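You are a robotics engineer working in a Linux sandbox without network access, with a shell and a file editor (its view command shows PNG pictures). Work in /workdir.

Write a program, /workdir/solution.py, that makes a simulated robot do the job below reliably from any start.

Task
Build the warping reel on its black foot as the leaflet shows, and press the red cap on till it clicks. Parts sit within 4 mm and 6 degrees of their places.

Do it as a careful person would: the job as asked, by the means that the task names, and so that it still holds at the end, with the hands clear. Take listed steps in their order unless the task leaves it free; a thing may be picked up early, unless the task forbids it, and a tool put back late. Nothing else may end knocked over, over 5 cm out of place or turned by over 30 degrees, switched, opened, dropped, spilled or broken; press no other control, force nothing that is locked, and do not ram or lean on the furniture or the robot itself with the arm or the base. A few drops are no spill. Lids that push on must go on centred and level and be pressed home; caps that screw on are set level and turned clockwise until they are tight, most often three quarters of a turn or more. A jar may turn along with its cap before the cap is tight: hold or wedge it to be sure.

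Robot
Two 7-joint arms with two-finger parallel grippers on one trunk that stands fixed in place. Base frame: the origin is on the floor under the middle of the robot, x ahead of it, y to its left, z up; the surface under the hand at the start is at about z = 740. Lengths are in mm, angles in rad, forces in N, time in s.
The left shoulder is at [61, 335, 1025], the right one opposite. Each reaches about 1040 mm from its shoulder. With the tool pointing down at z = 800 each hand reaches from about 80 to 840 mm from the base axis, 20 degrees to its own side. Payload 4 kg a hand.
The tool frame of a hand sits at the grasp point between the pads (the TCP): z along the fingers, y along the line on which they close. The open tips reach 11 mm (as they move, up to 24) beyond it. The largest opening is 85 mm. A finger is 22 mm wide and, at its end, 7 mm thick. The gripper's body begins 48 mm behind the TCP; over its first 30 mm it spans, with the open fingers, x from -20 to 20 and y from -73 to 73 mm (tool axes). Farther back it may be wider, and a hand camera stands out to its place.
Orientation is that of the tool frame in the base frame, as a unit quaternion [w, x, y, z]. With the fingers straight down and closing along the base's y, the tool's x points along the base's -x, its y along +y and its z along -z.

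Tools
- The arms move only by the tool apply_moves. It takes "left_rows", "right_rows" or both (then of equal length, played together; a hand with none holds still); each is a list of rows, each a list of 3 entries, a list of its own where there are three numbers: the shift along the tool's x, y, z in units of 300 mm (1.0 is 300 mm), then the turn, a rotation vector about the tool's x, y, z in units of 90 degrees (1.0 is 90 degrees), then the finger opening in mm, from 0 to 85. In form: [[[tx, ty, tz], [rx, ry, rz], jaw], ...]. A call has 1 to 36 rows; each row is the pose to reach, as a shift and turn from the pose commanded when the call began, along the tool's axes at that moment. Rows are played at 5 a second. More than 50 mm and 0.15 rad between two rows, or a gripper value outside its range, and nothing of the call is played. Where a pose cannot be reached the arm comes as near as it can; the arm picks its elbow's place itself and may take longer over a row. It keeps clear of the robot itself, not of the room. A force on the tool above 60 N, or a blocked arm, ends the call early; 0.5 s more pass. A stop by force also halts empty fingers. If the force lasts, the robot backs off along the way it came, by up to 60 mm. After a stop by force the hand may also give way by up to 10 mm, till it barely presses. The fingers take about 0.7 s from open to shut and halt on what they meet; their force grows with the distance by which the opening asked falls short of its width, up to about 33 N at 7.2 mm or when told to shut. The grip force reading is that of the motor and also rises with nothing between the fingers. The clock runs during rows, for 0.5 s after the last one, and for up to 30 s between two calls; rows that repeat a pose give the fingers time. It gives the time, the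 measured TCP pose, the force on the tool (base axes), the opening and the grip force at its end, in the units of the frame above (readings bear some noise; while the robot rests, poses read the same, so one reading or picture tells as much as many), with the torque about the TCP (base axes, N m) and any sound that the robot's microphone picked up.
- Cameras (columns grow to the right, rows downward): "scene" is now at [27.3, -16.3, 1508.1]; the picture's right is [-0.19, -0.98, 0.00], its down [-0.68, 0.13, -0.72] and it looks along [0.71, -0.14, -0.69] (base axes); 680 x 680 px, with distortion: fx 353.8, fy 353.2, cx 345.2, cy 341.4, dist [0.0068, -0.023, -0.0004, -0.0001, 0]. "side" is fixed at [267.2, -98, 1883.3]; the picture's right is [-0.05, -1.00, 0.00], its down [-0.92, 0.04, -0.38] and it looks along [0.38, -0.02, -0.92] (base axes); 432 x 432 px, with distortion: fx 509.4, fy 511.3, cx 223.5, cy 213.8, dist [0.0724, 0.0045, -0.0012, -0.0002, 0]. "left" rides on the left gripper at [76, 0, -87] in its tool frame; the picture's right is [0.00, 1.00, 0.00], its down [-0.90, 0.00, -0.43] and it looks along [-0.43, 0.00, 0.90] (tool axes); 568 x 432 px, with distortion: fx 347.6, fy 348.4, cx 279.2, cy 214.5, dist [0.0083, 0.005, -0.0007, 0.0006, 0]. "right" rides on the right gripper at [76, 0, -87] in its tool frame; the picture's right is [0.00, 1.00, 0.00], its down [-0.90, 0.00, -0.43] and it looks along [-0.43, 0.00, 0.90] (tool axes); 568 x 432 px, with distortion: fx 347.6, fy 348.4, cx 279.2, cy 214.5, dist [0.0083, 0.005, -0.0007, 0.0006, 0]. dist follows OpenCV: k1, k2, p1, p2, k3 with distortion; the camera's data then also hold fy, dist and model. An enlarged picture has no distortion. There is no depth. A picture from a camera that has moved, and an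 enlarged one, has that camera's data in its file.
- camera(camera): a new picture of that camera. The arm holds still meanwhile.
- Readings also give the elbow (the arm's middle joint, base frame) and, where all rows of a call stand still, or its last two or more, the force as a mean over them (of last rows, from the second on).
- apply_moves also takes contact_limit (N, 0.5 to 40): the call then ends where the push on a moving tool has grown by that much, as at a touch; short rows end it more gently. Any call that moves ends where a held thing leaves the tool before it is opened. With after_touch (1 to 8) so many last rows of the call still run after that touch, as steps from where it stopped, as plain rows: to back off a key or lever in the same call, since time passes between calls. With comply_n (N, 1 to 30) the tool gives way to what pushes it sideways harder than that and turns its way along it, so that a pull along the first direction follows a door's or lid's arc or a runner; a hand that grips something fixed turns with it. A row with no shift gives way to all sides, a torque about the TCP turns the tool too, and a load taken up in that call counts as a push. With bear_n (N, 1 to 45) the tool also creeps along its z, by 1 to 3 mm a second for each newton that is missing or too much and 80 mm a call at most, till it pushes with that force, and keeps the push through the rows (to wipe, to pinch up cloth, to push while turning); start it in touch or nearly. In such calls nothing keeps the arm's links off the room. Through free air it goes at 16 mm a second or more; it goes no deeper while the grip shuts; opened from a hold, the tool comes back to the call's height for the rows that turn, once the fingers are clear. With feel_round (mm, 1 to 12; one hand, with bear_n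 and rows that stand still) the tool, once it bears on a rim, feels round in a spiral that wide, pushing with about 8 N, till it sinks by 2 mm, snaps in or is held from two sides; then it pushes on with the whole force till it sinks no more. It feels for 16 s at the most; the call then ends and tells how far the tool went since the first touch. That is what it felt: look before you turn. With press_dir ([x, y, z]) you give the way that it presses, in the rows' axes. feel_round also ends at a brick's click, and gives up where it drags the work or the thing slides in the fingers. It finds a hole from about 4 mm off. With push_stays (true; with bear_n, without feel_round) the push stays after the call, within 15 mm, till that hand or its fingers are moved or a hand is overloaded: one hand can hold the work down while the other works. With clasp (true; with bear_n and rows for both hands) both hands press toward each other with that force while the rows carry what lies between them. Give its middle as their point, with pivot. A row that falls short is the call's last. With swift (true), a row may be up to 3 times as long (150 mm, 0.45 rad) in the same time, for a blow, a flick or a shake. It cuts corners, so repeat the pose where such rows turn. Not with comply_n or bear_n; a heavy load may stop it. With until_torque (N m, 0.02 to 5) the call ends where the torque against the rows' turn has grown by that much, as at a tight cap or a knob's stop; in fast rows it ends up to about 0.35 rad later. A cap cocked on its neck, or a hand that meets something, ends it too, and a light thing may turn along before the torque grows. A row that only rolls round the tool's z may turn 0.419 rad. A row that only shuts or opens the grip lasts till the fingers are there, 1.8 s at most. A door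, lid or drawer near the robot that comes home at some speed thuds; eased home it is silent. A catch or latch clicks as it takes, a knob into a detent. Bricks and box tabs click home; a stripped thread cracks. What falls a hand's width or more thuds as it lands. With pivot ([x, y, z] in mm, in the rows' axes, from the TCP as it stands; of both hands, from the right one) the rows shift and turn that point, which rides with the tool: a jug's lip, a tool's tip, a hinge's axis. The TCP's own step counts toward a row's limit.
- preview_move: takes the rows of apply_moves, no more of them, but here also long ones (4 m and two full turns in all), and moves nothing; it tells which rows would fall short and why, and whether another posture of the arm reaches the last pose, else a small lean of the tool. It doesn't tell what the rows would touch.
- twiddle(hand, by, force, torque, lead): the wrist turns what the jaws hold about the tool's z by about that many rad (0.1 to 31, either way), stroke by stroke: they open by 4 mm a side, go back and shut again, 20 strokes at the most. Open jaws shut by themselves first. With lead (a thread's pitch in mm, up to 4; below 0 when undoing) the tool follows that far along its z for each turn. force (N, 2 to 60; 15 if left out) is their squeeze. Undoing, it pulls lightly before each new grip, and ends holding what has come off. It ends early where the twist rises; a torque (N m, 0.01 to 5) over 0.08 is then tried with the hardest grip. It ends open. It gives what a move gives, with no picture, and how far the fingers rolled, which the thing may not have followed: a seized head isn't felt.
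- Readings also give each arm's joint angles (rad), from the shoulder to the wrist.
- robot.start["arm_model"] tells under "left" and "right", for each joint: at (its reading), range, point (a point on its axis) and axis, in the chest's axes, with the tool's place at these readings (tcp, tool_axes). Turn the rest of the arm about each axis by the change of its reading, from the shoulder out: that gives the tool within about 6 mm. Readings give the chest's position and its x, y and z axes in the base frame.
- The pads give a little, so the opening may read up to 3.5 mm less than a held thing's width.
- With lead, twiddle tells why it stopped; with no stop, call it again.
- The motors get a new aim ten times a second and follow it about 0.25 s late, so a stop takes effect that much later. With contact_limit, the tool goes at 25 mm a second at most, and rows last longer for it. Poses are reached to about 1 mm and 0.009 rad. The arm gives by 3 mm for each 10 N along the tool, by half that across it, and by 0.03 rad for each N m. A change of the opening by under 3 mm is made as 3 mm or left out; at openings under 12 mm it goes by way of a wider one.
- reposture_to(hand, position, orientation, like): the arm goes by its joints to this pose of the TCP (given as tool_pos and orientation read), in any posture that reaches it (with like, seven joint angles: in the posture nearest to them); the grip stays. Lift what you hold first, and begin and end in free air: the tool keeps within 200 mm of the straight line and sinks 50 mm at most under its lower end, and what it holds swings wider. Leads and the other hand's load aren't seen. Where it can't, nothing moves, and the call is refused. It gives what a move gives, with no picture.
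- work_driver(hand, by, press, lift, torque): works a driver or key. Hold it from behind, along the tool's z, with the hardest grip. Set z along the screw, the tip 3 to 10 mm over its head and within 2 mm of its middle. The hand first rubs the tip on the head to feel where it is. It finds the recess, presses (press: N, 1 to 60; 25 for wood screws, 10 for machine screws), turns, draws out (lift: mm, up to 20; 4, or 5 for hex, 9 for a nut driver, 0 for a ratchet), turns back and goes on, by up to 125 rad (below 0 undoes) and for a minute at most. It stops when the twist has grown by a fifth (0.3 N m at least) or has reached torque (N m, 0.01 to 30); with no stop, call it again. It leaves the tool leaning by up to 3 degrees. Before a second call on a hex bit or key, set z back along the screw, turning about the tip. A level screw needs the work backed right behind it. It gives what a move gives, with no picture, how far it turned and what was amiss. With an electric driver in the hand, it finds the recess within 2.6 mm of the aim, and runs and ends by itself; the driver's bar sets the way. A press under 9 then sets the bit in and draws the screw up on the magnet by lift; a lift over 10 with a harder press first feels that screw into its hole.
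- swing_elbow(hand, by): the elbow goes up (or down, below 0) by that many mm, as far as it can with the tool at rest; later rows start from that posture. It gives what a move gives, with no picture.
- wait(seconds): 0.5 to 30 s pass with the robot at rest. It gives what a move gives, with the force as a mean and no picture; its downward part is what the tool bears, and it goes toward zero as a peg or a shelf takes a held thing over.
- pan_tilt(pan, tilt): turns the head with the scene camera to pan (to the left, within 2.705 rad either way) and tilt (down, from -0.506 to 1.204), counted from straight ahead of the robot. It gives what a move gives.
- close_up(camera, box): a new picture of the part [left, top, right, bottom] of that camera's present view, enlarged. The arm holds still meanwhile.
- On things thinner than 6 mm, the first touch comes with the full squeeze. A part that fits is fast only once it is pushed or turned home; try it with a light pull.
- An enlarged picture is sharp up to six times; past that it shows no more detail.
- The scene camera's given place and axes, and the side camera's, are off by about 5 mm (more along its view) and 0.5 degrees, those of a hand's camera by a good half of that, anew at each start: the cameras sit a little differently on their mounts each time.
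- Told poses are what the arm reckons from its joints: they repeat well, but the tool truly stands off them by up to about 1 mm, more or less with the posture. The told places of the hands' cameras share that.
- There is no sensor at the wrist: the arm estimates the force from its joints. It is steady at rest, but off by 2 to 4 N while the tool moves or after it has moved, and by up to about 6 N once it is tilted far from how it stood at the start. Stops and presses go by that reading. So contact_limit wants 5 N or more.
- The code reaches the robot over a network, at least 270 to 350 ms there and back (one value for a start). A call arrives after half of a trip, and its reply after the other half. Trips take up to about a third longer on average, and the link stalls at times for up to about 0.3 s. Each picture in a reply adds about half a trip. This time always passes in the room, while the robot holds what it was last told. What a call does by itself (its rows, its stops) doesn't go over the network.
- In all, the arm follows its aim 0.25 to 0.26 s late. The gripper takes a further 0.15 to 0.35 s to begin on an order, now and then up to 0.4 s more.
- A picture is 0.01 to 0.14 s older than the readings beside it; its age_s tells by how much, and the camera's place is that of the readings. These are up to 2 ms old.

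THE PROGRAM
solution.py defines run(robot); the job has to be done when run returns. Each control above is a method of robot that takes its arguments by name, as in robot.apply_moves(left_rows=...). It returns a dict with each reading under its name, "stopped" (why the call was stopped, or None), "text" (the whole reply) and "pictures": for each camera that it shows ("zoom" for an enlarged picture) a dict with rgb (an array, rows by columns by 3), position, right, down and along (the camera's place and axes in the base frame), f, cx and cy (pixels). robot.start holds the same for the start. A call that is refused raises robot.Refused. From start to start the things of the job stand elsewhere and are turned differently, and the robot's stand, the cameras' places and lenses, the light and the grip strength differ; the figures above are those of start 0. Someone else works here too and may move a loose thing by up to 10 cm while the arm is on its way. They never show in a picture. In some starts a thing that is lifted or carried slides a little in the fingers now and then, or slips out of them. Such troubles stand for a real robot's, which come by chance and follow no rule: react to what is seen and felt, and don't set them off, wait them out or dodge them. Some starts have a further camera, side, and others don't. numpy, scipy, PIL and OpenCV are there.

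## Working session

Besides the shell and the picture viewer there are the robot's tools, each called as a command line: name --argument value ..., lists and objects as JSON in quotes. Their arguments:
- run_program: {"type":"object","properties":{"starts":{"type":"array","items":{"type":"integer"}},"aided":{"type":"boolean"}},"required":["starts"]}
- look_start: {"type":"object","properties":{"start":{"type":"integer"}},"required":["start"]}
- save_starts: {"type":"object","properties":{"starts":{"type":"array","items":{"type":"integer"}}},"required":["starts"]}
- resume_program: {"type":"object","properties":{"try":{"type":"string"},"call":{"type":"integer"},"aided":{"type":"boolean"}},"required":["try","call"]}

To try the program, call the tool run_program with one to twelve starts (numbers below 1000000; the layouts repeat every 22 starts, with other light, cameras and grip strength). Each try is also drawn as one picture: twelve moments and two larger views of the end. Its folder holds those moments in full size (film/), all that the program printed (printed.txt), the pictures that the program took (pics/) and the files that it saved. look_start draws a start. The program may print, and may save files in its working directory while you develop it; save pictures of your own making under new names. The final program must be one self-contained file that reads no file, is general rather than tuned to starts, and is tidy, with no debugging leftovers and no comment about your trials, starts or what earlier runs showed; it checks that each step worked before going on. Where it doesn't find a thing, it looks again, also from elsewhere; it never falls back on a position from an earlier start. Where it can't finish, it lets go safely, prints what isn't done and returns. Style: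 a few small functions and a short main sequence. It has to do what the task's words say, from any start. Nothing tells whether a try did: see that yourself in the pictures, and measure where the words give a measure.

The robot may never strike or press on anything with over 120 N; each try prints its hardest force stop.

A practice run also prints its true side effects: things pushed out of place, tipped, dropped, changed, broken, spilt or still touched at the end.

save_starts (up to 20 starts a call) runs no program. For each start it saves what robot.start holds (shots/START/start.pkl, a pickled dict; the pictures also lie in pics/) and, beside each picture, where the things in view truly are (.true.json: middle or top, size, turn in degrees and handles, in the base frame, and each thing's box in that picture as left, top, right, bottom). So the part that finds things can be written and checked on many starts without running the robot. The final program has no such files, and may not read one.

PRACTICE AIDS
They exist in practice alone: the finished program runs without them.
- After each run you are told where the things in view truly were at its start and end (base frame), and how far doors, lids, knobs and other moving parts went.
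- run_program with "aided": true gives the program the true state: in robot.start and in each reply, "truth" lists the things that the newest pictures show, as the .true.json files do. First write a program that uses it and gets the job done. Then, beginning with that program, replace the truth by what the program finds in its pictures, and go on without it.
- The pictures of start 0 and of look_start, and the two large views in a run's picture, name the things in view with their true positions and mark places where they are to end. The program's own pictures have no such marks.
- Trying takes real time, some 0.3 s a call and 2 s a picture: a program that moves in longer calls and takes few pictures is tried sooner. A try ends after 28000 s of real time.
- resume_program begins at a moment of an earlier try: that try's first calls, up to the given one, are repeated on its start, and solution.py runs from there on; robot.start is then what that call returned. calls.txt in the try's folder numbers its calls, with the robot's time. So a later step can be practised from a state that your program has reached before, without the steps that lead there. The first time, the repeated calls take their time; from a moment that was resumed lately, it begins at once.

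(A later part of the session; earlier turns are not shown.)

```bash
cd /workdir; cat dev/p7_job.py
```

```text
# ---------------------------------------------------------------- taking a part

def plan(bench, thing, steps, others):
    """The hand, grip and goal of the first of so many moves that bring a part to its seat; None if there are none."""
    tools = list(grips(thing))
    for goal in bench.resting_places(thing.shape) if steps > 1 else [bench.seat()]:
        for hand in bench.hands_for((thing.at + goal.pose[:3, 3] * (steps > 1)) / (1 + (steps > 1))):
            tool = best_grip(hand, thing, tools, goal, others, bench.balked)[1]
            if tool is not None:
                if steps == 1 or plan(bench, Thing(thing.shape, goal.pose), steps - 1, others):
                    return hand, tool, goal
                break
    return None


def choose(bench):
    """The loose part to go on next, with its plan; None if it turns out to be on its seat.

    Parts that aren't known are looked for, also from elsewhere.
    """
    def rank(part):
        ready = abs(part.pose[2, 2] - seat.pose[2, 2]) < 0.3 or shape is not ARM
        return part.clearance([bench.foot, *bench.built]) > 25, not ready, norm((part.at - bench.foot.at)[:2])

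    shape, seat, count, hopeless = bench.next_shape(), bench.seat(), len(bench.built), []
    looks = chain([bench.survey], (partial(bench.inspect, np.array([x, bench.foot.at[1] + y, TABLE_Z]), shape, False)
                                   for y in (-250, 0, -500, 250, 500) for x in (780, 560)))
    while len(bench.built) == count:
        parts = [part for part in bench.loose if part.shape is shape and part not in hopeless]
        part = min(parts, key=rank, default=None)
        if part is None:
            look = bench.missing(shape) and next(looks, None)
            if not look:
                raise Trouble(f"there is no {shape.name} that can be taken")
            look()
        elif not part.sure:
            in_rack = shape is STAVE and bench.rack and bench.rack.gap(part.corners()) < -5
            bench.inspect(carry(bench.rack.pose, (39, 0, 70)) if in_rack else part.at, shape, True)
            bench.loose = [other for other in bench.loose if other is not part]
        else:
            for steps in (1, 2, 3):
                if move := plan(bench, part, steps, bench.things(but=part)):
                    return part, *move
            hopeless.append(part)
    return None


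def take(bench, hand, thing, tool):
    """Looks at the part once more from just over it, then grips and lifts it."""
    shape, others = thing.shape, bench.things(but=thing)
    bench.bring_in(hand)
    bench.balked.append(thing.pose @ tool)
    hand.opening = width_across(shape, tool) + 13
    hover = HOVER + 33 * (thing.corners()[:, 2].max() > (thing.pose @ tool)[2, 3] + 15)
    hand.travel(shift(z=hover) @ thing.pose @ tool, bench.things(), [thing.pose @ tool])
    thing.sure = False
    if not refit(thing, [hand.view(thing.surroundings(16))], others, 5, (2, 2, 0.4, 0.5, 0.5, 2), 0.55):
        bench.balked.pop()
        raise Trouble(f"the {shape.name} is not where it was")
    target = thing.pose @ tool
    free = hand.move(shift(z=hover) @ target) and hand.feel((14 - hover) * UP, 10)
    if free:
        hand.settle(shift(z=14) @ target, 0.6)
        free = hand.feel(-14 * UP, 7, 12) or hand.pose[2, 3] < target[2, 3] + (5 if shape is ARM else 1.5)
    if not free:
        hand.move(shift(z=30) @ hand.aim)
        raise Trouble(f"something is in the way of the fingers at the {shape.name}")
    hand.set_fingers(0)
    if abs(hand.width - width_across(shape, tool) + 0.75) > 3.25:
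        hand.set_fingers(width_across(shape, tool) + 13)
        hand.move(shift(z=HOVER) @ hand.aim)
        raise Trouble(f"the fingers missed the {shape.name}")
    grip = inv(hand.pose) @ thing.pose
    hand.held, hand.grip = thing, shift(y=-carry(grip, nearest_on_axis(shape, tool))[1]) @ grip
    bench.loose.remove(thing)
    bench.balked.clear()
    lift(bench, hand)


def nearest_on_axis(shape, tool):
    """The point of the part's long axis that lies between the pads."""
    return tool[:3, 3] * {ARM: (1, 0, 0), STAVE: (0, 0, 1)}.get(shape, (0, 0, 0))


def lift(bench, hand):
    """Lifts the part as far as nothing is over it, unless it is on the axle."""
    things = bench.things()
    if norm((hand.held.at - bench.foot.at)[:2]) > 8:
        least = min(hand.clearance(hand.aim, things), 3) - 1.5
        way = next((z - 5 for z in range(10, 50, 5) if hand.clearance(shift(z=z) @ hand.aim, things) < least), 45)
        hand.move(shift(z=way) @ hand.aim, step=15)
    elif not bench.on_axle(hand.held):
        hand.feel((TABLE_Z + AXLE_TOP + 10 - hand.held.lowest()) * UP, 8)


def measure_held(hand, views):
    """Finds how the part sits in the fingers, where it may have slid."""
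    shape, pad = hand.held.shape, carry(hand.pose, (0, 0, 12))
    slips = [(0, 0), (-5, 0), (5, 0), (-11, 0), (11, 0), (0, 5), (-5, 5), (5, 5), (0, 11)]
    guesses = [Thing(shape, shift(z=-sunk) @ turn(*angle * hand.pose[:3, 1], about=pad) @ hand.held.pose)
               for angle, sunk in slips]
    best, score = best_of(guesses, views, [], (2, 2, 2, 3, 3, 2), 6)
    if score < 0.45:
        raise Trouble(f"the {shape.name} doesn't show in the fingers")
    hand.held.pose, hand.grip = best.pose, inv(hand.pose) @ best.pose


def let_go(hand):
    hand.held = None
    hand.set_fingers(round(hand.width) + 12)
    hand.move(hand.aim @ shift(z=-32), step=15)


def put_down(bench, hand, goals):
    """Puts the held part down at the first of these goals that the hand can get to, or leaves it on the axle."""
    part = hand.held
    if bench.on_axle(part):
        return let_go(hand)
    poses = (goal.best(hand, inv(hand.grip), bench.things())[1] for goal in goals)
    pose = next((pose for pose in poses if pose is not None), None)
    if pose is None:
        raise Trouble(f"there is no place to put the {part.shape.name} down")
    hand.travel(shift(z=25) @ pose @ inv(hand.grip), bench.things(), [pose @ inv(hand.grip)], pause=2)
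    with suppress(Trouble):
        measure_held(hand, [hand.view(part.surroundings(10))])
    hand.move(shift(z=22) @ pose @ inv(hand.grip))
    hand.settle(shift(z=22) @ pose @ inv(hand.grip), 0.6)
    hand.feel(-24 * UP, 6, 7)
    part.pose, part.sure = shift(*(part.at - pose[:3, 3])[:2]) @ pose, True
    bench.loose.append(part)
    let_go(hand)


# ---------------------------------------------------------------- putting a part on

def stand_by(bench, hand, over, mate):
    """A pose close to the one over the seat, from which the camera sees the place that the held part goes on."""
    around = mate + circle(11, 0, count=8)[:, :3]
    for way, swing in product((22, 30, 38, 46, 56, 68, 82), (180, 90, -90, 135, -135)):
        pose = aside(over, swing, way, 6)
        if (not any(solid.hides(around, hand.camera_pose(pose)[:3, 3], 1).any() for solid in hand.solids(pose))
                and hand.reaches(pose) and hand.clearance(pose, bench.things()) > 6):
            return pose
    raise Trouble(f"there is no place from which to see the seat of the {hand.held.shape.name}")


def measure_seat(bench, hand, views, seat):
    """The seat as the views show it, from the hole or the axle's tip that the part goes on."""
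    shape = hand.held.shape
    bench.follow_reel(views, [hand.held])
    now = bench.seat().pose
    if shape is STAVE:
        outward = bearing(now[:3, 3] - bench.foot.at)
        mate, others = Thing(ARM_END, shift(*now[:2, 3], TABLE_Z + LOWER_CROSS) @ turn(z=outward)), []
    else:
        mate, others = Thing(AXLE_TIP, bench.foot.pose), bench.built
    if not refit(mate, views[1:], [hand.held, *others], 6, (1, 1, 2 if shape is STAVE else 0.3, 0, 0, 0), 0.35):
        raise Trouble(f"the seat of the {shape.name} doesn't show")
    spin = wrapped(bearing(now[:3, 0]) - bearing(seat[:3, 0]), 180) if shape is ARM and bench.parts(ARM) else 0
    return frame((*mate.at[:2], now[2, 3]), (turn(z=spin) @ seat)[:3, :3])


def line_up(bench, hand, goal):
    """Brings the held part exactly over its seat, and gives the seat."""
    part, seat = hand.held, goal.best(hand, inv(hand.grip), bench.things())[1]
    if seat is None:
        raise Trouble(f"the {part.shape.name} can't be brought to its seat with this grip")
    mate = seat[:3, 3] - 60 * UP if part.shape is STAVE else bench.foot.at + (AXLE_TOP - 6) * UP
    over = shift(z=goal.rise) @ seat @ inv(hand.grip)
    hand.travel(stand_by(bench, hand, over, mate), bench.things(), [over, seat @ inv(hand.grip)], pause=2)
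    views = [hand.view(), hand.view(np.vstack([ball(mate, 16), ball(part.at, 32 if part.shape is RING else 20)]))]
    measure_held(hand, views)
    seat = measure_seat(bench, hand, views, seat)
    over = shift(z=goal.rise) @ seat @ inv(hand.grip)
    if not hand.move(shift(z=6) @ over, over):
        raise Trouble(f"the {part.shape.name} was held up over its seat")
    hand.settle(over)
    return seat


def line_up_on_axle(bench, hand):
    """Levels a held part that is on the axle already, raises it clear of its seat and turns it; gives the seat."""
    part = hand.held
    measure_held(hand, [hand.view(), hand.view(ball(part.at, 32))])
    seat = min(bench.seat().variants, key=partial(span, part.pose))
    level = frame((*seat[:2, 3], part.at[2]), seat[:3, :3]) @ turn(z=turn_of(inv(seat) @ part.pose)[2])
    rise = max(seat[2, 3] + 21 - part.at[2], 2)
    for pose in (level, shift(z=rise) @ level, frame(level[:3, 3] + rise * UP, seat[:3, :3])):
        if not hand.feel_to(pose @ inv(hand.grip), 9):
            raise Trouble(f"the {part.shape.name} is stuck on the axle")
    return seat


def lower(hand, seat):
    """Lowers the held part onto its seat, feeling round where it catches on an edge; tells whether it got there."""
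    def left():
        return hand.held.at[2] - seat[2, 3]

    entered = left() - 34
    stages = [(entered, 7, 10)] if entered > 15 else []
    stages += [(height, 10, 25) for height in np.arange(15, entered - 10, 45)[::-1]] + [(-1.5, 7, 10)]
    for height, force, speed in stages:
        for catches in range(3):
            way = (seat[:3, 3] - hand.held.at) * (0.7, 0.7, 1) + height * UP
            if way[2] > -2.5 or hand.feel(way, force, speed) or left() < 5.5:
                break
            if catches == 2:
                return False
            hand.press(9, feel_round=2 + catches)
            seat = frame((*hand.held.at[:2], seat[2, 3]))
    return True


def press_home(hand):
    """Presses the cap on till it clicks; where no click is heard, a light pull tells whether it is fast."""
    rest = hand.aim
    for force in (14, 22, 30):
        hand.press(force)
        if hand.heard & {"snap", "click"}:
            break
    hand.move(frame(hand.pose[:3, 3], rest[:3, :3]) @ shift(z=-0.5), pause=2)
    return bool(hand.heard & {"snap", "click"}) or not hand.feel(5 * UP, 5, 4)


def put_on(bench, hand):
    """Puts the held part on its seat, lets go, and checks that it is there: the cap by its click, the rest by sight."""
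    shape, count = hand.held.shape, len(bench.built)
    seat = line_up_on_axle(bench, hand) if bench.on_axle(hand.held) else line_up(bench, hand, bench.seat())
    over = hand.aim
    hand.heard.clear()
    if not (lower(hand, seat) and (shape is not CAP or press_home(hand))):
        if not bench.on_axle(hand.held):
            hand.feel((over[2, 3] - hand.aim[2, 3]) * UP, 8)
        raise Trouble(f"the {shape.name} doesn't go home")
    let_go(hand)
    if shape is CAP:
        bench.built.append(Thing(shape, seat))
    else:
        bench.loose += bench.check_seat([hand.view(Thing(shape, seat).surroundings(18))], True, seat)
    if len(bench.built) == count:
        raise Trouble(f"the {shape.name} doesn't sit right")


# ---------------------------------------------------------------- the job

def add_part(bench, failures):
    """Puts the next part on the reel. After a failure it looks round again, or takes the part afresh."""
    shape, hand = bench.next_shape(), next((hand for hand in bench.hands if hand.held), None)
    if hand and failures % 3 == 0:
        put_down(bench, hand, bench.resting_places(shape))
    if failures and not (hand and hand.held):
        bench.survey()
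    for _ in range(4):
        if hand and hand.held:
            return put_on(bench, hand)
        if not (choice := choose(bench)):
            return None
        part, hand, tool, goal = choice
        take(bench, hand, part, tool)
        if not goal.is_seat:
            put_down(bench, hand, chain([goal], bench.resting_places(shape)))
    raise Trouble(f"no good grip on the {shape.name} was found")


def persist(robot, step, tries):
    """Does a step, telling it how often it has failed, till it works; tells whether it did."""
    for failures in range(tries):
        try:
            step(failures)
            return True
        except (Trouble, robot.Refused) as trouble:
            print(trouble)
    return False


def stand_back(bench, hand, failures):
    """Lets go of what the hand still holds, on the table or else on what is under it, and clears the hand away."""
    if hand.held and not failures:
        put_down(bench, hand, bench.resting_places(hand.held.shape))
    if hand.held:
        hand.feel((TABLE_Z - hand.held.lowest()) * UP, 7)
        let_go(hand)
    if failures:
        hand.move(shift(z=30) @ hand.aim)
    hand.park(bench.things())


def run(robot):
    bench = Bench(robot)
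    going = persist(robot, lambda failures: bench.get_ready(), 3)
    while going and bench.next_shape():
        going = persist(robot, partial(add_part, bench), 10)
    for hand in bench.hands:
        persist(robot, partial(stand_back, bench, hand), 3)
    if not going:
        print("Not done:", ", ".join(shape.name for shape in ORDER[len(bench.built):]))
```

```bash
cd /workdir; grep -n -B6 -A4 "held up" runs/018_start4/printed.txt | cut -c1-260 | head -120; ls runs/018_start4 | head -30; sed -n '118,130p;244,260p' runs/018_start4/calls.txt | cut -c1-250
```

```text
109-left_elbow: [238.0, 35.0, 1266.1]
110-right_tool_pos: [400.1, -559.9, 1029.9]
111-right_orie
112-[316s #120] lowered: True off [ 0.5 -0.1  1.3] [-2.7, 0.3, 6.2]
113-[320s #123]    seated? cross arm [668.1, 31.6, 783.8] yaw 20.8 lean [0.5, 0.1] DOWN 0.83 0.68
114-[322s #124] SAVED 3 built
115:[329s #125] TROUBLE the left hand was held up on its way
116:the left hand was held up on its way
117-[329s #126]    fit follow_reel foot [667.4, 31.2, 740.0] yaw 0.0 lean [0.0, -0.0] True 0.63
118-[329s #126] scan 1 cross arm 
119-[329s #126]       cross arm [695.7, 375.4, 755.0] yaw 4.1 lean [-0.0, 0.0] DOWN False 0.85
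120-[329s #126]       cross arm [699.4, 319.9, 755.0] yaw 4.2 lean [0.0, 0.0] False 0.8
--
219-[559s #234]    fit measure_seat x [558.9, -9.5, 781.8] yaw -159.4 lean [0.0, 0.0] True 0.79
220-[559s #234] seat [558.9  -9.5 852. ] at [538.7, -23.5, 931.4] head 34 tilt 28 [0.473, 0.449, -0.122, 1.819, 0.124, 0.387, -0.082]
221-[569s #240] over: off [ 0.2  0.5 25.6]
222-[572s #241] lowered: True off [ 0.4 -0.4 -1.6] [1.9, 0.1, 0.4]
223-[576s #244]    seated? stave [560.8, -12.2, 852.4] yaw 15.0 lean [0.0, 0.1] 0.81 0.68
224-[578s #245] SAVED 7 built
225:[590s #249] TROUBLE the left hand was held up on its way
226:the left hand was held up on its way
227:[595s #250] TROUBLE the left hand was held up on its way
228:the left hand was held up on its way
229-[595s #251]    fit follow_reel foot [667.1, 31.1, 740.0] yaw 0.0 lean [0.0, -0.0] True 0.65
230-[595s #251]    seated? cross arm [663.2, 32.5, 796.9] yaw -62.4 lean [0.5, -0.9] 0.49 0.62
231-[595s #251] scan 1 cross arm 
232-[595s #251]       cross arm [695.7, 375.5, 755.0] yaw 4.1 lean [-0.0, 0.0] DOWN False 0.85
--
234-[595s #251]    CPU scan 2.3
235-[595s #251] scan 1 bearing ring 
236-[595s #251] scan 1 cap 
237-[595s #251]       cap [593.4, -321.0, 751.0] yaw 0.0 lean [0.0, 0.0] False 0.74
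238-[595s #251] scan 1 stave 
239-[595s #251]       rack [714.3, -266.7, 740.0] yaw -10.6 lean [0.0, -0.0] False 0.78
240:[606s #254] TROUBLE the left hand was held up on its way
241:the left hand was held up on its way
242:[610s #255] TROUBLE the left hand was held up on its way
243:the left hand was held up on its way
244-[610s #256]    fit follow_reel foot [667.6, 31.1, 740.0] yaw 0.0 lean [0.0, 0.0] True 0.65
245-[610s #256]    seated? cross arm [667.1, 34.1, 798.9] yaw -60.3 lean [0.2, -0.2] 0.41 0.52
246-[610s #256] scan 1 cross arm 
247-[610s #256]       cross arm [695.6, 375.5, 755.0] yaw 4.1 lean [-0.0, 0.0] DOWN False 0.85
bench_124.z
bench_151.z
bench_172.z
bench_224.z
bench_245.z
bench_284.z
bench_29.z
bench_307.z
bench_338.z
bench_59.z
bench_90.z
calls.txt
film
film.png
ov_007_scan.jpg
ov_028_scan.jpg
ov_033_scan.jpg
ov_035_take.jpg
ov_044_seat.jpg
ov_058_seated.jpg
ov_065_scan.jpg
ov_067_take.jpg
ov_076_seat.jpg
ov_089_seated.jpg
ov_092_take.jpg
ov_105_seat.jpg
ov_123_seated.jpg
ov_126_scan.jpg
ov_130_scan.jpg
ov_132_take.jpg
118 311.7 s apply_moves
119 314.9 s apply_moves
120 316.1 s apply_moves
121 318.4 s apply_moves
122 320.1 s apply_moves
123 320.4 s camera
124 322.2 s wait
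125 328.9 s apply_moves
126 329.2 s close_up
127 337.4 s apply_moves
128 337.8 s camera
129 340.0 s apply_moves
130 340.3 s camera
244 576.1 s close_up
245 578.2 s wait
246 584.1 s apply_moves
247 587.9 s apply_moves
248 588.2 s camera
249 590.3 s apply_moves
250 594.6 s apply_moves
251 595.0 s close_up
252 603.4 s apply_moves
253 603.7 s camera
254 605.7 s apply_moves
255 610.1 s apply_moves
256 610.4 s close_up
257 619.2 s apply_moves
258 619.5 s camera
259 621.6 s apply_moves
260 621.9 s camera
```

```bash
cd /workdir; grep -n "travel" runs/018_start4/printed.txt | cut -c1-200; sed -n '246,285p' runs/018_start4/printed.txt | cut -c1-220; sed -n '150,218p' runs/018_start4/printed.txt | cut -c1-200
```

```text
21:[81s #20]    travel right [0.1, 0.44] now 0.68 [-0.565, 1.218, -1.124, 1.576, 0.042, 0.442, 1.372]
264:[652s #271]    CPU travel 3.6
265:[652s #271]    travel left [-0.59, -0.65, -0.65, -0.59, -0.71, -0.59, -0.57, -0.64, -0.68, -0.68, -0.62, -0.72, -0.64, -0.62] now 1.49 [0.319, 0.679, 0.339, 1.293, -0.88, 1.072, 1.501]
277:[702s #294]    travel left [0.12, 0.5] now 0.56 [1.408, 0.998, 1.466, 1.429, -0.719, 1.007, -0.483]
[610s #256] scan 1 cross arm 
[610s #256]       cross arm [695.6, 375.5, 755.0] yaw 4.1 lean [-0.0, 0.0] DOWN False 0.85
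[610s #256]       cross arm [699.3, 319.8, 755.0] yaw 4.2 lean [0.0, 0.0] False 0.8
[610s #256]    CPU scan 2.4
[610s #256] scan 1 bearing ring 
[610s #256] scan 1 cap 
[610s #256]       cap [593.4, -321.0, 751.0] yaw 0.0 lean [0.0, 0.0] False 0.74
[610s #256] scan 1 stave 
[610s #256]       rack [714.3, -266.6, 740.0] yaw -10.5 lean [0.0, -0.0] False 0.78
[622s #260]    fit inspect rack [714.3, -266.6, 740.0] yaw -10.5 lean [0.0, -0.0] False 0.0
[622s #260]    seated? cross arm [666.0, 36.1, 800.1] yaw -72.6 lean [-0.2, 0.7] 0.5 0.92
[622s #260] scan 2 cross arm sure
[622s #260]       cross arm [695.5, 378.6, 755.9] yaw 4.2 lean [0.1, -0.1] DOWN True 0.88
[622s #260]       cross arm [699.6, 322.9, 755.2] yaw 4.2 lean [-0.2, -0.5] True 0.82
[622s #260]    CPU scan 3.9
[622s #260] TAKE cross arm [699.6, 322.9, 755.2] yaw 4.2 lean [-0.2, -0.5] at [646.7, 318.8, 773.3] head 4 tilt 35
[628s #262]    fit take cross arm [699.3, 322.3, 755.0] yaw 4.1 lean [-0.1, -0.4] True 0.85
[642s #270] took left 25.8 at [646.3, 317.9, 818.2] head 4 tilt 35 [-0.079, 0.7, -0.204, 1.976, -0.977, -0.248, 0.918]
[652s #271]    CPU travel 3.6
[652s #271]    travel left [-0.59, -0.65, -0.65, -0.59, -0.71, -0.59, -0.57, -0.64, -0.68, -0.68, -0.62, -0.72, -0.64, -0.62] now 1.49 [0.319, 0.679, 0.339, 1.293, -0.88, 1.072, 1.501]
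[652s #273] held cross arm [694.4, 41.0, 964.9] yaw -68.1 lean [0.6, -0.3] moved [ 0.5  0.  -0.2] [0.2 0.6 0.1] 0.86
[652s #273]    fit follow_reel foot [668.8, 32.0, 740.0] yaw 0.0 lean [-0.0, 0.0] True 0.77
[652s #273]    fit measure_seat x [668.8, 32.2, 740.0] yaw -0.0 lean [0.0, 0.0] True 0.65
[652s #273] seat [668.8  32.2 921. ] at [674.2, 90.2, 983.5] head -68 tilt 35 [0.319, 0.679, 0.339, 1.293, -0.88, 1.072, 1.501]
[662s #279] over: off [ 0.3 -0.4 38.6]
[667s #280] lowered: True off [ 0.3 -0.   0. ] [-1.8, 0.3, 3.6]
[671s #283]    seated? cross arm [668.9, 32.3, 921.8] yaw -67.8 lean [-0.1, 0.2] 0.87 0.51
[673s #284] SAVED 8 built
[673s #284] TAKE cross arm [695.5, 378.6, 755.9] yaw 4.2 lean [0.1, -0.1] DOWN at [642.6, 374.7, 774.0] head 4 tilt 35
[680s #286]    fit take cross arm [695.2, 378.3, 755.5] yaw 4.2 lean [0.1, -0.1] DOWN True 0.91
[691s #292] took left 25.8 at [641.6, 374.1, 818.7] head 4 tilt 35 [0.284, 0.724, 0.522, 2.011, -2.065, 0.34, 1.932]
[702s #294]    travel left [0.12, 0.5] now 0.56 [1.408, 0.998, 1.466, 1.429, -0.719, 1.007, -0.483]
[702s #296] held cross arm [656.0, 58.4, 963.7] yaw 22.4 lean [0.0, -0.2] DOWN moved [ 0.5 -0.4 -2.1] [-0.   0.   0.2] 0.9
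[702s #296]    fit follow_reel foot [668.3, 31.1, 740.0] yaw -0.0 lean [-0.0, -0.0] True 0.74
[702s #296]    fit measure_seat x [668.4, 31.4, 740.1] yaw -0.0 lean [0.0, 0.0] True 0.78
[702s #296] seat [668.4  31.4 921. ] at [606.3, 38.7, 984.4] head 22 tilt 35 [1.408, 0.998, 1.466, 1.429, -0.719, 1.007, -0.483]
[712s #302] over: off [-0.1 -0.7 38. ]
[717s #303] lowered: True off [ 0.2 -0.1 -1.3] [0.3, -2.3, 1.0]
[720s #306]    seated? cross arm [668.4, 31.5, 921.1] yaw 22.7 lean [0.3, 0.2] DOWN 0.88 0.73
[722s #307] SAVED 9 built
[379s #151] SAVED 4 built
[379s #151] TAKE stave [788.8, -253.6, 824.7] yaw -10.4 lean [-0.1, -0.1] at [785.9, -254.0, 874.0] head 8 tilt 28
[383s #153]    fit take stave [788.9, -253.8, 824.7] yaw -10.4 lean [-0.0, -0.1] True 0.73
[393s #157] took right 18.0 at [786.0, -254.4, 919.7] head 8 tilt 28 [0.014, 0.798, -0.159, 1.201, 0.155, 0.667, -0.063]
[407s #161] held stave [606.6, 127.8, 882.7] yaw 15.0 lean [0.3, 0.1] moved [-0.3 -0.1  0.4] [ 0.  0. -0.] 0.74
[407s #161]    fit follow_reel foot [667.2, 30.9, 740.0] yaw -0.0 lean [-0.0, -0.0] True 0.82
[407s #161]    fit measure_seat x [626.8, 139.9, 783.5] yaw 110.3 lean [0.0, -0.0] True 0.77
[407s #161] seat [626.8 139.9 852. ] at [604.7, 126.4, 931.1] head 33 tilt 28 [0.654, 0.744, -0.134, 1.262, 0.262, 0.677, -0.321]
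[417s #167] over: off [-0.9 -0.1 24.7]
[421s #168] lowered: True off [ 0.6 -0.2 -0.6] [1.2, 0.9, 1.1]
[424s #171]    seated? stave [627.0, 137.2, 852.7] yaw 15.0 lean [-0.0, 0.6] 0.77 0.95
[427s #172] SAVED 5 built
[427s #172] TAKE stave [720.9, -302.0, 824.5] yaw -10.4 lean [-0.1, -0.1] at [718.0, -302.2, 873.8] head 2 tilt 28
[432s #174]    fit take stave [720.6, -302.1, 824.4] yaw -10.4 lean [-0.0, -0.1] True 0.75
[443s #179] took right 17.7 at [717.8, -302.1, 919.2] head 2 tilt 28 [0.014, 0.635, -0.051, 1.517, 0.084, 0.497, -0.084]
[450s #182] held stave [756.0, 62.4, 883.2] yaw 15.0 lean [0.1, -0.1] moved [-0.2  0.1  0.3] [ 0.2  0.1 -0. ] 0.7
[450s #182]    fit follow_reel foot [667.2, 30.9, 740.0] yaw 0.0 lean [0.0, 0.0] False 0.46
[450s #182]    fit follow_reel foot [692.2, 31.9, 740.0] yaw 0.0 lean [0.0, 0.0] False 0.32
[450s #182] TROUBLE the foot is not where it was
[450s #182] seat False at [753.4, 61.0, 932.3] head 27 tilt 28 [0.475, 0.956, -0.134, 0.824, 0.18, 0.878, -0.134]
the foot is not where it was
[453s #185] held stave [756.0, 62.3, 883.3] yaw 15.0 lean [0.1, -0.0] moved [ 0. -0.  0.] [-0. -0. -0.] 0.69
[453s #185]    fit follow_reel foot [667.2, 30.9, 740.0] yaw 0.0 lean [0.0, 0.0] False 0.48
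[453s #185]    fit follow_reel foot [692.2, 31.9, 740.0] yaw 0.0 lean [0.0, 0.0] False 0.35
[453s #185] TROUBLE the foot is not where it was
[453s #185] seat False at [753.4, 61.0, 932.4] head 27 tilt 28 [0.475, 0.956, -0.134, 0.824, 0.18, 0.878, -0.134]
the foot is not where it was
[457s #188] held stave [756.0, 62.3, 883.3] yaw 15.0 lean [0.0, -0.0] moved [-0. -0. -0.] [-0. -0. -0.] 0.7
[457s #188]    fit follow_reel foot [667.2, 30.9, 740.0] yaw 0.0 lean [0.0, 0.0] False 0.48
[457s #188]    fit follow_reel foot [692.2, 31.9, 740.0] yaw 0.0 lean [0.0, 0.0] False 0.32
[457s #188] TROUBLE the foot is not where it was
[457s #188] seat False at [753.4, 61.0, 932.4] head 27 tilt 28 [0.475, 0.956, -0.134, 0.824, 0.18, 0.878, -0.134]
the foot is not where it was
[465s #190] held stave [721.4, -302.2, 848.8] yaw -10.1 lean [-0.1, 0.1] moved [ 0.2 -0.4 -0.3] [-0.1 -0.  -0. ] 0.75
[484s #199]    fit follow_reel foot [667.6, 31.2, 740.0] yaw 0.0 lean [0.0, -0.0] True 0.64
[484s #199] scan 1 cross arm 
[484s #199]       cross arm [695.8, 375.4, 755.0] yaw 4.1 lean [-0.0, 0.0] DOWN False 0.85
[484s #199]       cross arm [699.4, 319.8, 755.0] yaw 4.2 lean [0.0, 0.0] False 0.8
[484s #199]    CPU scan 2.1
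[484s #199] scan 1 bearing ring 
[484s #199] scan 1 cap 
[484s #199]       cap [593.4, -320.9, 751.0] yaw 0.0 lean [0.0, 0.0] False 0.73
[484s #199]    seated? stave [775.8, 75.0, 851.8] yaw 0.0 lean [1.5, 0.0] 0.29 0.16
[484s #199] scan 1 stave 
[484s #199]       stave [719.1, -296.8, 823.6] yaw -10.5 lean [-0.5, 0.0] False 0.61
[484s #199]       stave [775.7, -307.3, 823.1] yaw -10.5 lean [-0.8, 0.4] False 0.61
[484s #199]       rack [714.6, -266.8, 740.0] yaw -10.5 lean [0.0, -0.0] False 0.78
[495s #203]    fit inspect rack [717.0, -270.7, 740.0] yaw -10.5 lean [0.0, -0.0] True 0.74
[495s #203]    seated? stave [775.9, 72.3, 852.0] yaw 0.0 lean [0.0, 0.0] 0.0 0.0
[495s #203] scan 2 stave sure
[495s #203]       stave [721.9, -302.1, 824.4] yaw -10.5 lean [-0.2, -0.3] True 0.73
[495s #203]       stave [778.4, -312.7, 824.4] yaw -10.5 lean [-0.2, -0.0] True 0.71
[495s #203]       rack [717.0, -270.7, 740.0] yaw -10.5 lean [0.0, -0.0] False 0.75
[495s #203] TAKE stave [721.9, -302.1, 824.4] yaw -10.5 lean [-0.2, -0.3] at [718.9, -302.2, 873.7] head -4 tilt 28
[498s #205]    fit take stave [721.6, -302.2, 824.5] yaw -10.5 lean [-0.1, -0.0] True 0.75
[509s #210] took right 18.0 at [719.2, -302.1, 919.4] head -4 tilt 28 [0.091, 0.637, 0.038, 1.51, 0.073, 0.506, -0.188]
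[516s #213] held stave [757.9, 59.1, 883.4] yaw 29.8 lean [0.1, -0.0] moved [-0.7  0.1  0.7] [-0.   0.1  0. ] 0.72
[516s #213]    fit follow_reel foot [666.8, 31.3, 740.0] yaw 0.0 lean [-0.0, 0.0] True 0.44
[516s #213]    fit measure_seat x [774.6, 72.4, 782.8] yaw 20.9 lean [-0.0, 0.0] True 0.86
[516s #213] seat [774.6  72.4 852. ] at [756.2, 57.2, 931.8] head 37 tilt 28 [0.405, 0.969, -0.201, 0.808, 0.113, 0.888, 0.108]
[526s #219] over: off [ 0.3 -0.  24.6]
[529s #220] lowered: True off [ 0.1  0.1 -1.4] [1.5, 1.0, 0.3]
[533s #223]    seated? stave [773.9, 70.8, 851.9] yaw 30.0 lean [0.3, 0.0] 0.83 0.75
[535s #224] SAVED 6 built
[535s #224] TAKE stave [778.4, -312.7, 824.4] yaw -10.5 lean [-0.2, -0.0] at [775.5, -313.1, 873.7] head 8 tilt 28
[540s #226]    fit take stave [778.2, -312.5, 824.5] yaw -10.5 lean [-0.1, -0.1] True 0.74
[551s #231] took right 18.0 at [776.0, -312.9, 918.8] head 8 tilt 28 [-0.068, 0.763, -0.115, 1.271, 0.017, 0.623, 0.136]
[559s #234] held stave [540.4, -22.3, 882.7] yaw 15.1 lean [-0.1, 0.1] moved [-0.5 -0.2  0.8] [-0.1 -0.1 -0. ] 0.69
[559s #234]    fit follow_reel foot [667.2, 31.3, 740.0] yaw 0.0 lean [0.0, -0.0] True 0.79
```

```bash
cd /workdir; ls runs/018_start4/ | grep -E "18[0-9]|213"; cat dev/dbg.py; cat dev/ed.py; cat dev/brief.sh; cat dev/mock.py
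```

```text
ov_182_seat.jpg
ov_185_seat.jpg
ov_188_seat.jpg
ov_213_seat.jpg
st_182_held.pkl
st_185_held.pkl
st_188_held.pkl
st_213_held.pkl
# dev helpers: exec'd on top of the solution's namespace
import json, glob
def load(f, corr=np.eye(4), opening=None):
    d=json.load(open(f.replace('.png','.json'))); d={k:(np.array(v) if isinstance(v,list) else v) for k,v in d.items()}
    d['rgb']=cv2.imread(f)[:,:,::-1].copy(); v=View(d,corr)
    if opening is not None: v.hand=hand_at(v.pose@inv(corr)@inv(CAMERA_MOUNT),opening)
    return v
def overlay(view, things, others=(), k=1):
    im=np.clip(view.rgb,0,255).astype(np.uint8)[:,:,::-1].copy()
    if k!=1: im=cv2.resize(im,None,fx=k,fy=k,interpolation=cv2.INTER_CUBIC)
    if things:
        P,_=visible_edges(things,view,others)
        for u,v in view.pixels(P):
            cv2.circle(im,(int(round(((u+.5)*k-.5)*16)),int(round(((v+.5)*k-.5)*16))),12,(255,255,0),-1,cv2.LINE_AA,4)
    return im
def classes(view):
    im=np.zeros(view.rgb.shape,np.uint8)
    for n,c in dict(green=(0,90,0),grey=(80,80,80),tan=(110,170,200),orange=(0,120,255),red=(0,0,255),white=(255,255,255)).items(): im[view.colours[n]>0]=c
    return im
def sheet(ims,cols=3,w=568,out='/tmp/m.png'):
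    ims=[cv2.resize(i,(w,int(i.shape[0]*w/i.shape[1])),interpolation=cv2.INTER_AREA) for i in ims]; h=max(i.shape[0] for i in ims)
    W=np.zeros((h*((len(ims)+cols-1)//cols),w*cols,3),np.uint8)
    for k,i in enumerate(ims): W[(k//cols)*h:(k//cols)*h+i.shape[0],(k%cols)*w:(k%cols+1)*w]=i
    cv2.imwrite(out,W)
def desc(t): return f"{t.shape.name} at {np.round(t.at,2)} yaw {bearing(t.pose[:3,0]):.2f} axis {np.round(np.degrees(np.arcsin(np.clip(t.pose[:2,2],-1,1))),1)}{'' if t.pose[2,2]>0 else ' DOWN'}"
np.set_printoptions(precision=2,suppress=True,linewidth=170)
import pickle, os
def state(f):
    """load a st_*.pkl: returns dict with Things and Views"""
    d=pickle.load(open(f,'rb')); G=globals()
    def T(t):
        if not t: return None
        x=Thing(G[t[0]],t[1].copy()); x.sure=len(t)>2 and t[2]; return x
    views=[]
    js=sorted(glob.glob(os.path.dirname(f)+'/pics/*.json'))
    for call,corr,hand in d['views']:
        best=None
        for j in js:
            m=json.load(open(j)); e=np.abs(np.array(list(m['position'])+[m['f'],m['cx'],m['cy']])-call).sum()
            if best is None or e<best[0]: best=(e,j)
        v=load(best[1].replace('.json','.png'),corr); v.file=best[1]
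        if hand: v.hand=hand_at(hand[0],hand[1])
        if d['table'] is not None: v.keep_to(d['table'])
        views.append(v)
    d['views']=views
    for k in ('foot','leaflet','rack','thing'): d[k]=T(d.get(k))
    for k in ('built','loose'): d[k]=[T(t) for t in d[k]]
    d['held']={n:T(h[1]) for n,h in d['hands'].items()}
    d['fixed']=[t for t in [d['foot'],d['leaflet'],d['rack']]+d['built'] if t]
    return d
def sub(f,a,b,n=1):
    f='/workdir/dev/'+f; s=open(f).read(); assert s.count(a)>=1,(f,a); assert n!=1 or s.count(a)==1,('many',f,a); open(f,'w').write(s.replace(a,b))
def block(f,start,end,new):
    f='/workdir/dev/'+f; s=open(f).read(); a=s.index(start); b=s.index(end,a+1) if end else len(s); open(f,'w').write(s[:a]+new+s[b:])
grep "^\[" runs/$1*/printed.txt | grep -v "      stave \[\|   rack \[\|scan 1 \|SAVED\|fit follow_reel.*True\|fit calibrate.*True\|fit inspect\|seated?.* 0.0$\|travel \| FEEL\|TAKE" | sed 's/ \[[-0-9., ]*\]$//; s/stopped in row/row/; s/: the force on the tool changed.*/ force/; s/; the commanded.*//' | cut -c1-150
# kinematic dry run of the planner on saved layouts (no pictures, perception replaced by the truth)
exec(open('/workdir/dev/env.py').read())
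import time,sys
class Fake:
    class Refused(Exception): pass
    def __init__(s,start): s.start=start; s.r={k:v for k,v in start.items() if k!='pictures'}; s.t=0; s.rows=0; s.bench=None
    def setpose(s,n,p):
        x,y,z,w=Rotation.from_matrix(p[:3,:3]).as_quat(); s.r[n+'_tool_pos']=list(p[:3,3]); s.r[n+'_orientation']=[w,x,y,z]
    def apply_moves(s,**k):
        for h in s.bench.hands:
            rows=k.get(h.name+'_rows')
            if rows:
                assert len(rows)<=36
                P=[h.aim]+[h.aim@frame(np.array(r[0])*300,turn(*np.array(r[1])*90)[:3,:3]) for r in rows]
                for a,b in zip(P,P[1:]):
                    w=inv(a)@b; assert norm(w[:3,3])<=50 and norm(turn_of(w))<=8.59,(norm(w[:3,3]),norm(turn_of(w)))
                s.follow(h,P); s.setpose(h.name,P[-1]); s.t+=len(rows)/5+0.85
                j=rows[-1][2]; s.r[h.name+'_gripper_width']=j if j>0 else s.w
        s.r['text']='snap' if 'bear_n' in k else ''; s.r['stopped']=None
        return dict(s.r)
    def follow(s,h,P,q=None):
        q=np.array(h.joints if q is None else q); L=h.linkage
        for a,b in zip(P,P[1:]):
            for pose in [between(a,b,k/3) for k in (1,2,3,3)]:
                tool,points,J=L.place(q); miss=np.r_[(pose-tool)[:3,3]/300,np.radians(turn_of(pose@inv(tool)))]
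                q+=J@np.linalg.solve(J.T@J+0.001*np.eye(6),miss)
            s.least=min(s.least,L.leeway(q,[b],0)[0])
        s.r[h.name+'_joint angles']=q.round(3).tolist()
    least=9
    def reposture_to(s,hand,like,**k):
        h=getattr(s.bench,hand); s.t+=3; s.follow(h,[h.rest]*4,like); s.setpose(hand,h.rest); VERB and print('     reposture'); return dict(s.r)
    def swing_elbow(s,**k): return dict(s.r)
def layout(n):
    T={}
    for f in sorted(glob.glob(f'/workdir/shots/{n}/pics/*.true.json')):
        for t in json.load(open(f))['things']: T[t['name']+str(np.round(t['centre']))]=t
    return list(T.values())
def make(n):
    st=pickle.load(open(f'/workdir/shots/{n}/start.pkl','rb')); r=Fake(st); b=Bench(r); r.bench=b; L=layout(n)
    if not L: return None
    v=View(st['pictures']['scene']); b.overview=v; b.table=table_outline(v); foot=find_foot(v); b.leaflet=find_leaflet(v.keep_to(b.table),foot)
    for t in L:
        c=t['centre']; nm=t['name']
        if nm=='reel foot': b.foot=Thing(FOOT,shift(*c[:2],740))
        if nm=='stave rack': b.rack=Thing(RACK,shift(*c[:2],740)@turn(z=t['yaw']+90))
        sh={'cross arm':ARM,'reel stave':STAVE,'white bearing ring':RING,'red end cap':CAP}.get(nm)
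        if sh: b.loose.append(Thing(sh,frame(c)@turn(z=t['yaw'])@turn(x=t['tilt'])))
    if b.foot is None: b.foot=foot
    sv=[t for t in L if t['name']=='reel stave']
    if b.rack is None and len(sv)==4: b.rack=Thing(RACK,shift(*np.mean([t['centre'] for t in sv],0)[:2],740)@turn(z=wrapped(sv[0]['yaw']+90,90))@shift(-39))
    move_all([b.leaflet],frame(b.foot.at-foot.at))
    for h in b.hands: r.setpose(h.name,h.rest); r.reposture_to(h.name,[-0.6,0.1,0,1.9,0,0.9,0.1]); h.readings.update(r.r); h.aim=h.rest
    board=[t for t in b.loose if t.shape is ARM]; c=np.mean([t.at for t in board],0)
    b.board=Thing(Shape([box((-120,120),(-110,110),(0,6))]),shift(*c[:2],740))
    return r,b
Hand.view=lambda s,p=None:type('V',(),{'keep_to':lambda s,t:s})()
refit=lambda *a:True
measure_held=lambda *a:None
Bench.follow_reel=lambda *a:None
Bench.survey=lambda b:[h.park(b.things()) for h in b.hands]
Bench.is_bare=lambda b,t:t.clearance(b.things()+[b.board])>=30
def _scan(b,views,shape,sure=False):
    new=[Thing(t.shape,t.pose) for t in b.loose if t.shape is shape]
    for t in new: t.sure=True
    b.loose=[t for t in b.loose if t.shape is not shape]+new
Bench.scan=_scan
Bench.check_seat=lambda b,v,sure,seat:b.built.append(Thing(b.next_shape(),seat)) or []
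_take=take
def _tool(p): return f"{np.round(p[:3,3]).tolist()} head {wrapped(bearing(p[:3,1])+90):.0f} tilt {tilt_of(p):.0f}"
def take(b,h,t,tool):
    b.robot.w=width_across(t.shape,tool); VERB and print('  take',desc(t),h.name,_tool(t.pose@tool)); _take(b,h,t,tool)
_lg=let_go
def let_go(h): VERB and print('     put',desc(h.held),_tool(h.pose)); _lg(h)
VERB=True
if __name__=='__main__':
    VERB='-v' in sys.argv
    for n in [int(a) for a in sys.argv[1:] if a.isdigit()]:
        m=make(n)
        if not m: continue
        r,b=m; t0=time.process_time(); print('start',n,'foot',b.foot.at[:2],[sum(t.shape is s for t in b.loose) for s in (ARM,STAVE,RING,CAP)],b.rack is not None)
        if not b.rack: continue
        going=True
        for h in b.hands:
            b.bring_in(h)
            for swing, tilt, distance in ((0, 45, 300), (45, 58, 230), (0, 28, 290), (-45, 58, 230)):
                for pose in h.viewpoints(b.foot.at + 80 * UP, b.things(), (distance, distance + 40), (tilt, tilt + 10), swing): h.travel(pose,b.things())
        print('     calib least',round(r.least,2),round(r.t)); r.least=9
        while going and len(b.built)<10:
            t1=time.process_time(); going=persist(r,partial(add_part,b),2); VERB and print('     cpu',round(time.process_time()-t1,1),'least',round(r.least,2)); r.least=9
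        for h in b.hands: persist(r,partial(stand_back,b,h),3)
        print('   built',len(b.built),'yaw',b.parts(ARM) and round(bearing(b.parts(ARM)[0].pose[:3,0])),'robot s',round(r.t),'cpu',round(time.process_time()-t0),flush=True)
```

View /workdir/runs/018_start4/ov_182_seat.jpg

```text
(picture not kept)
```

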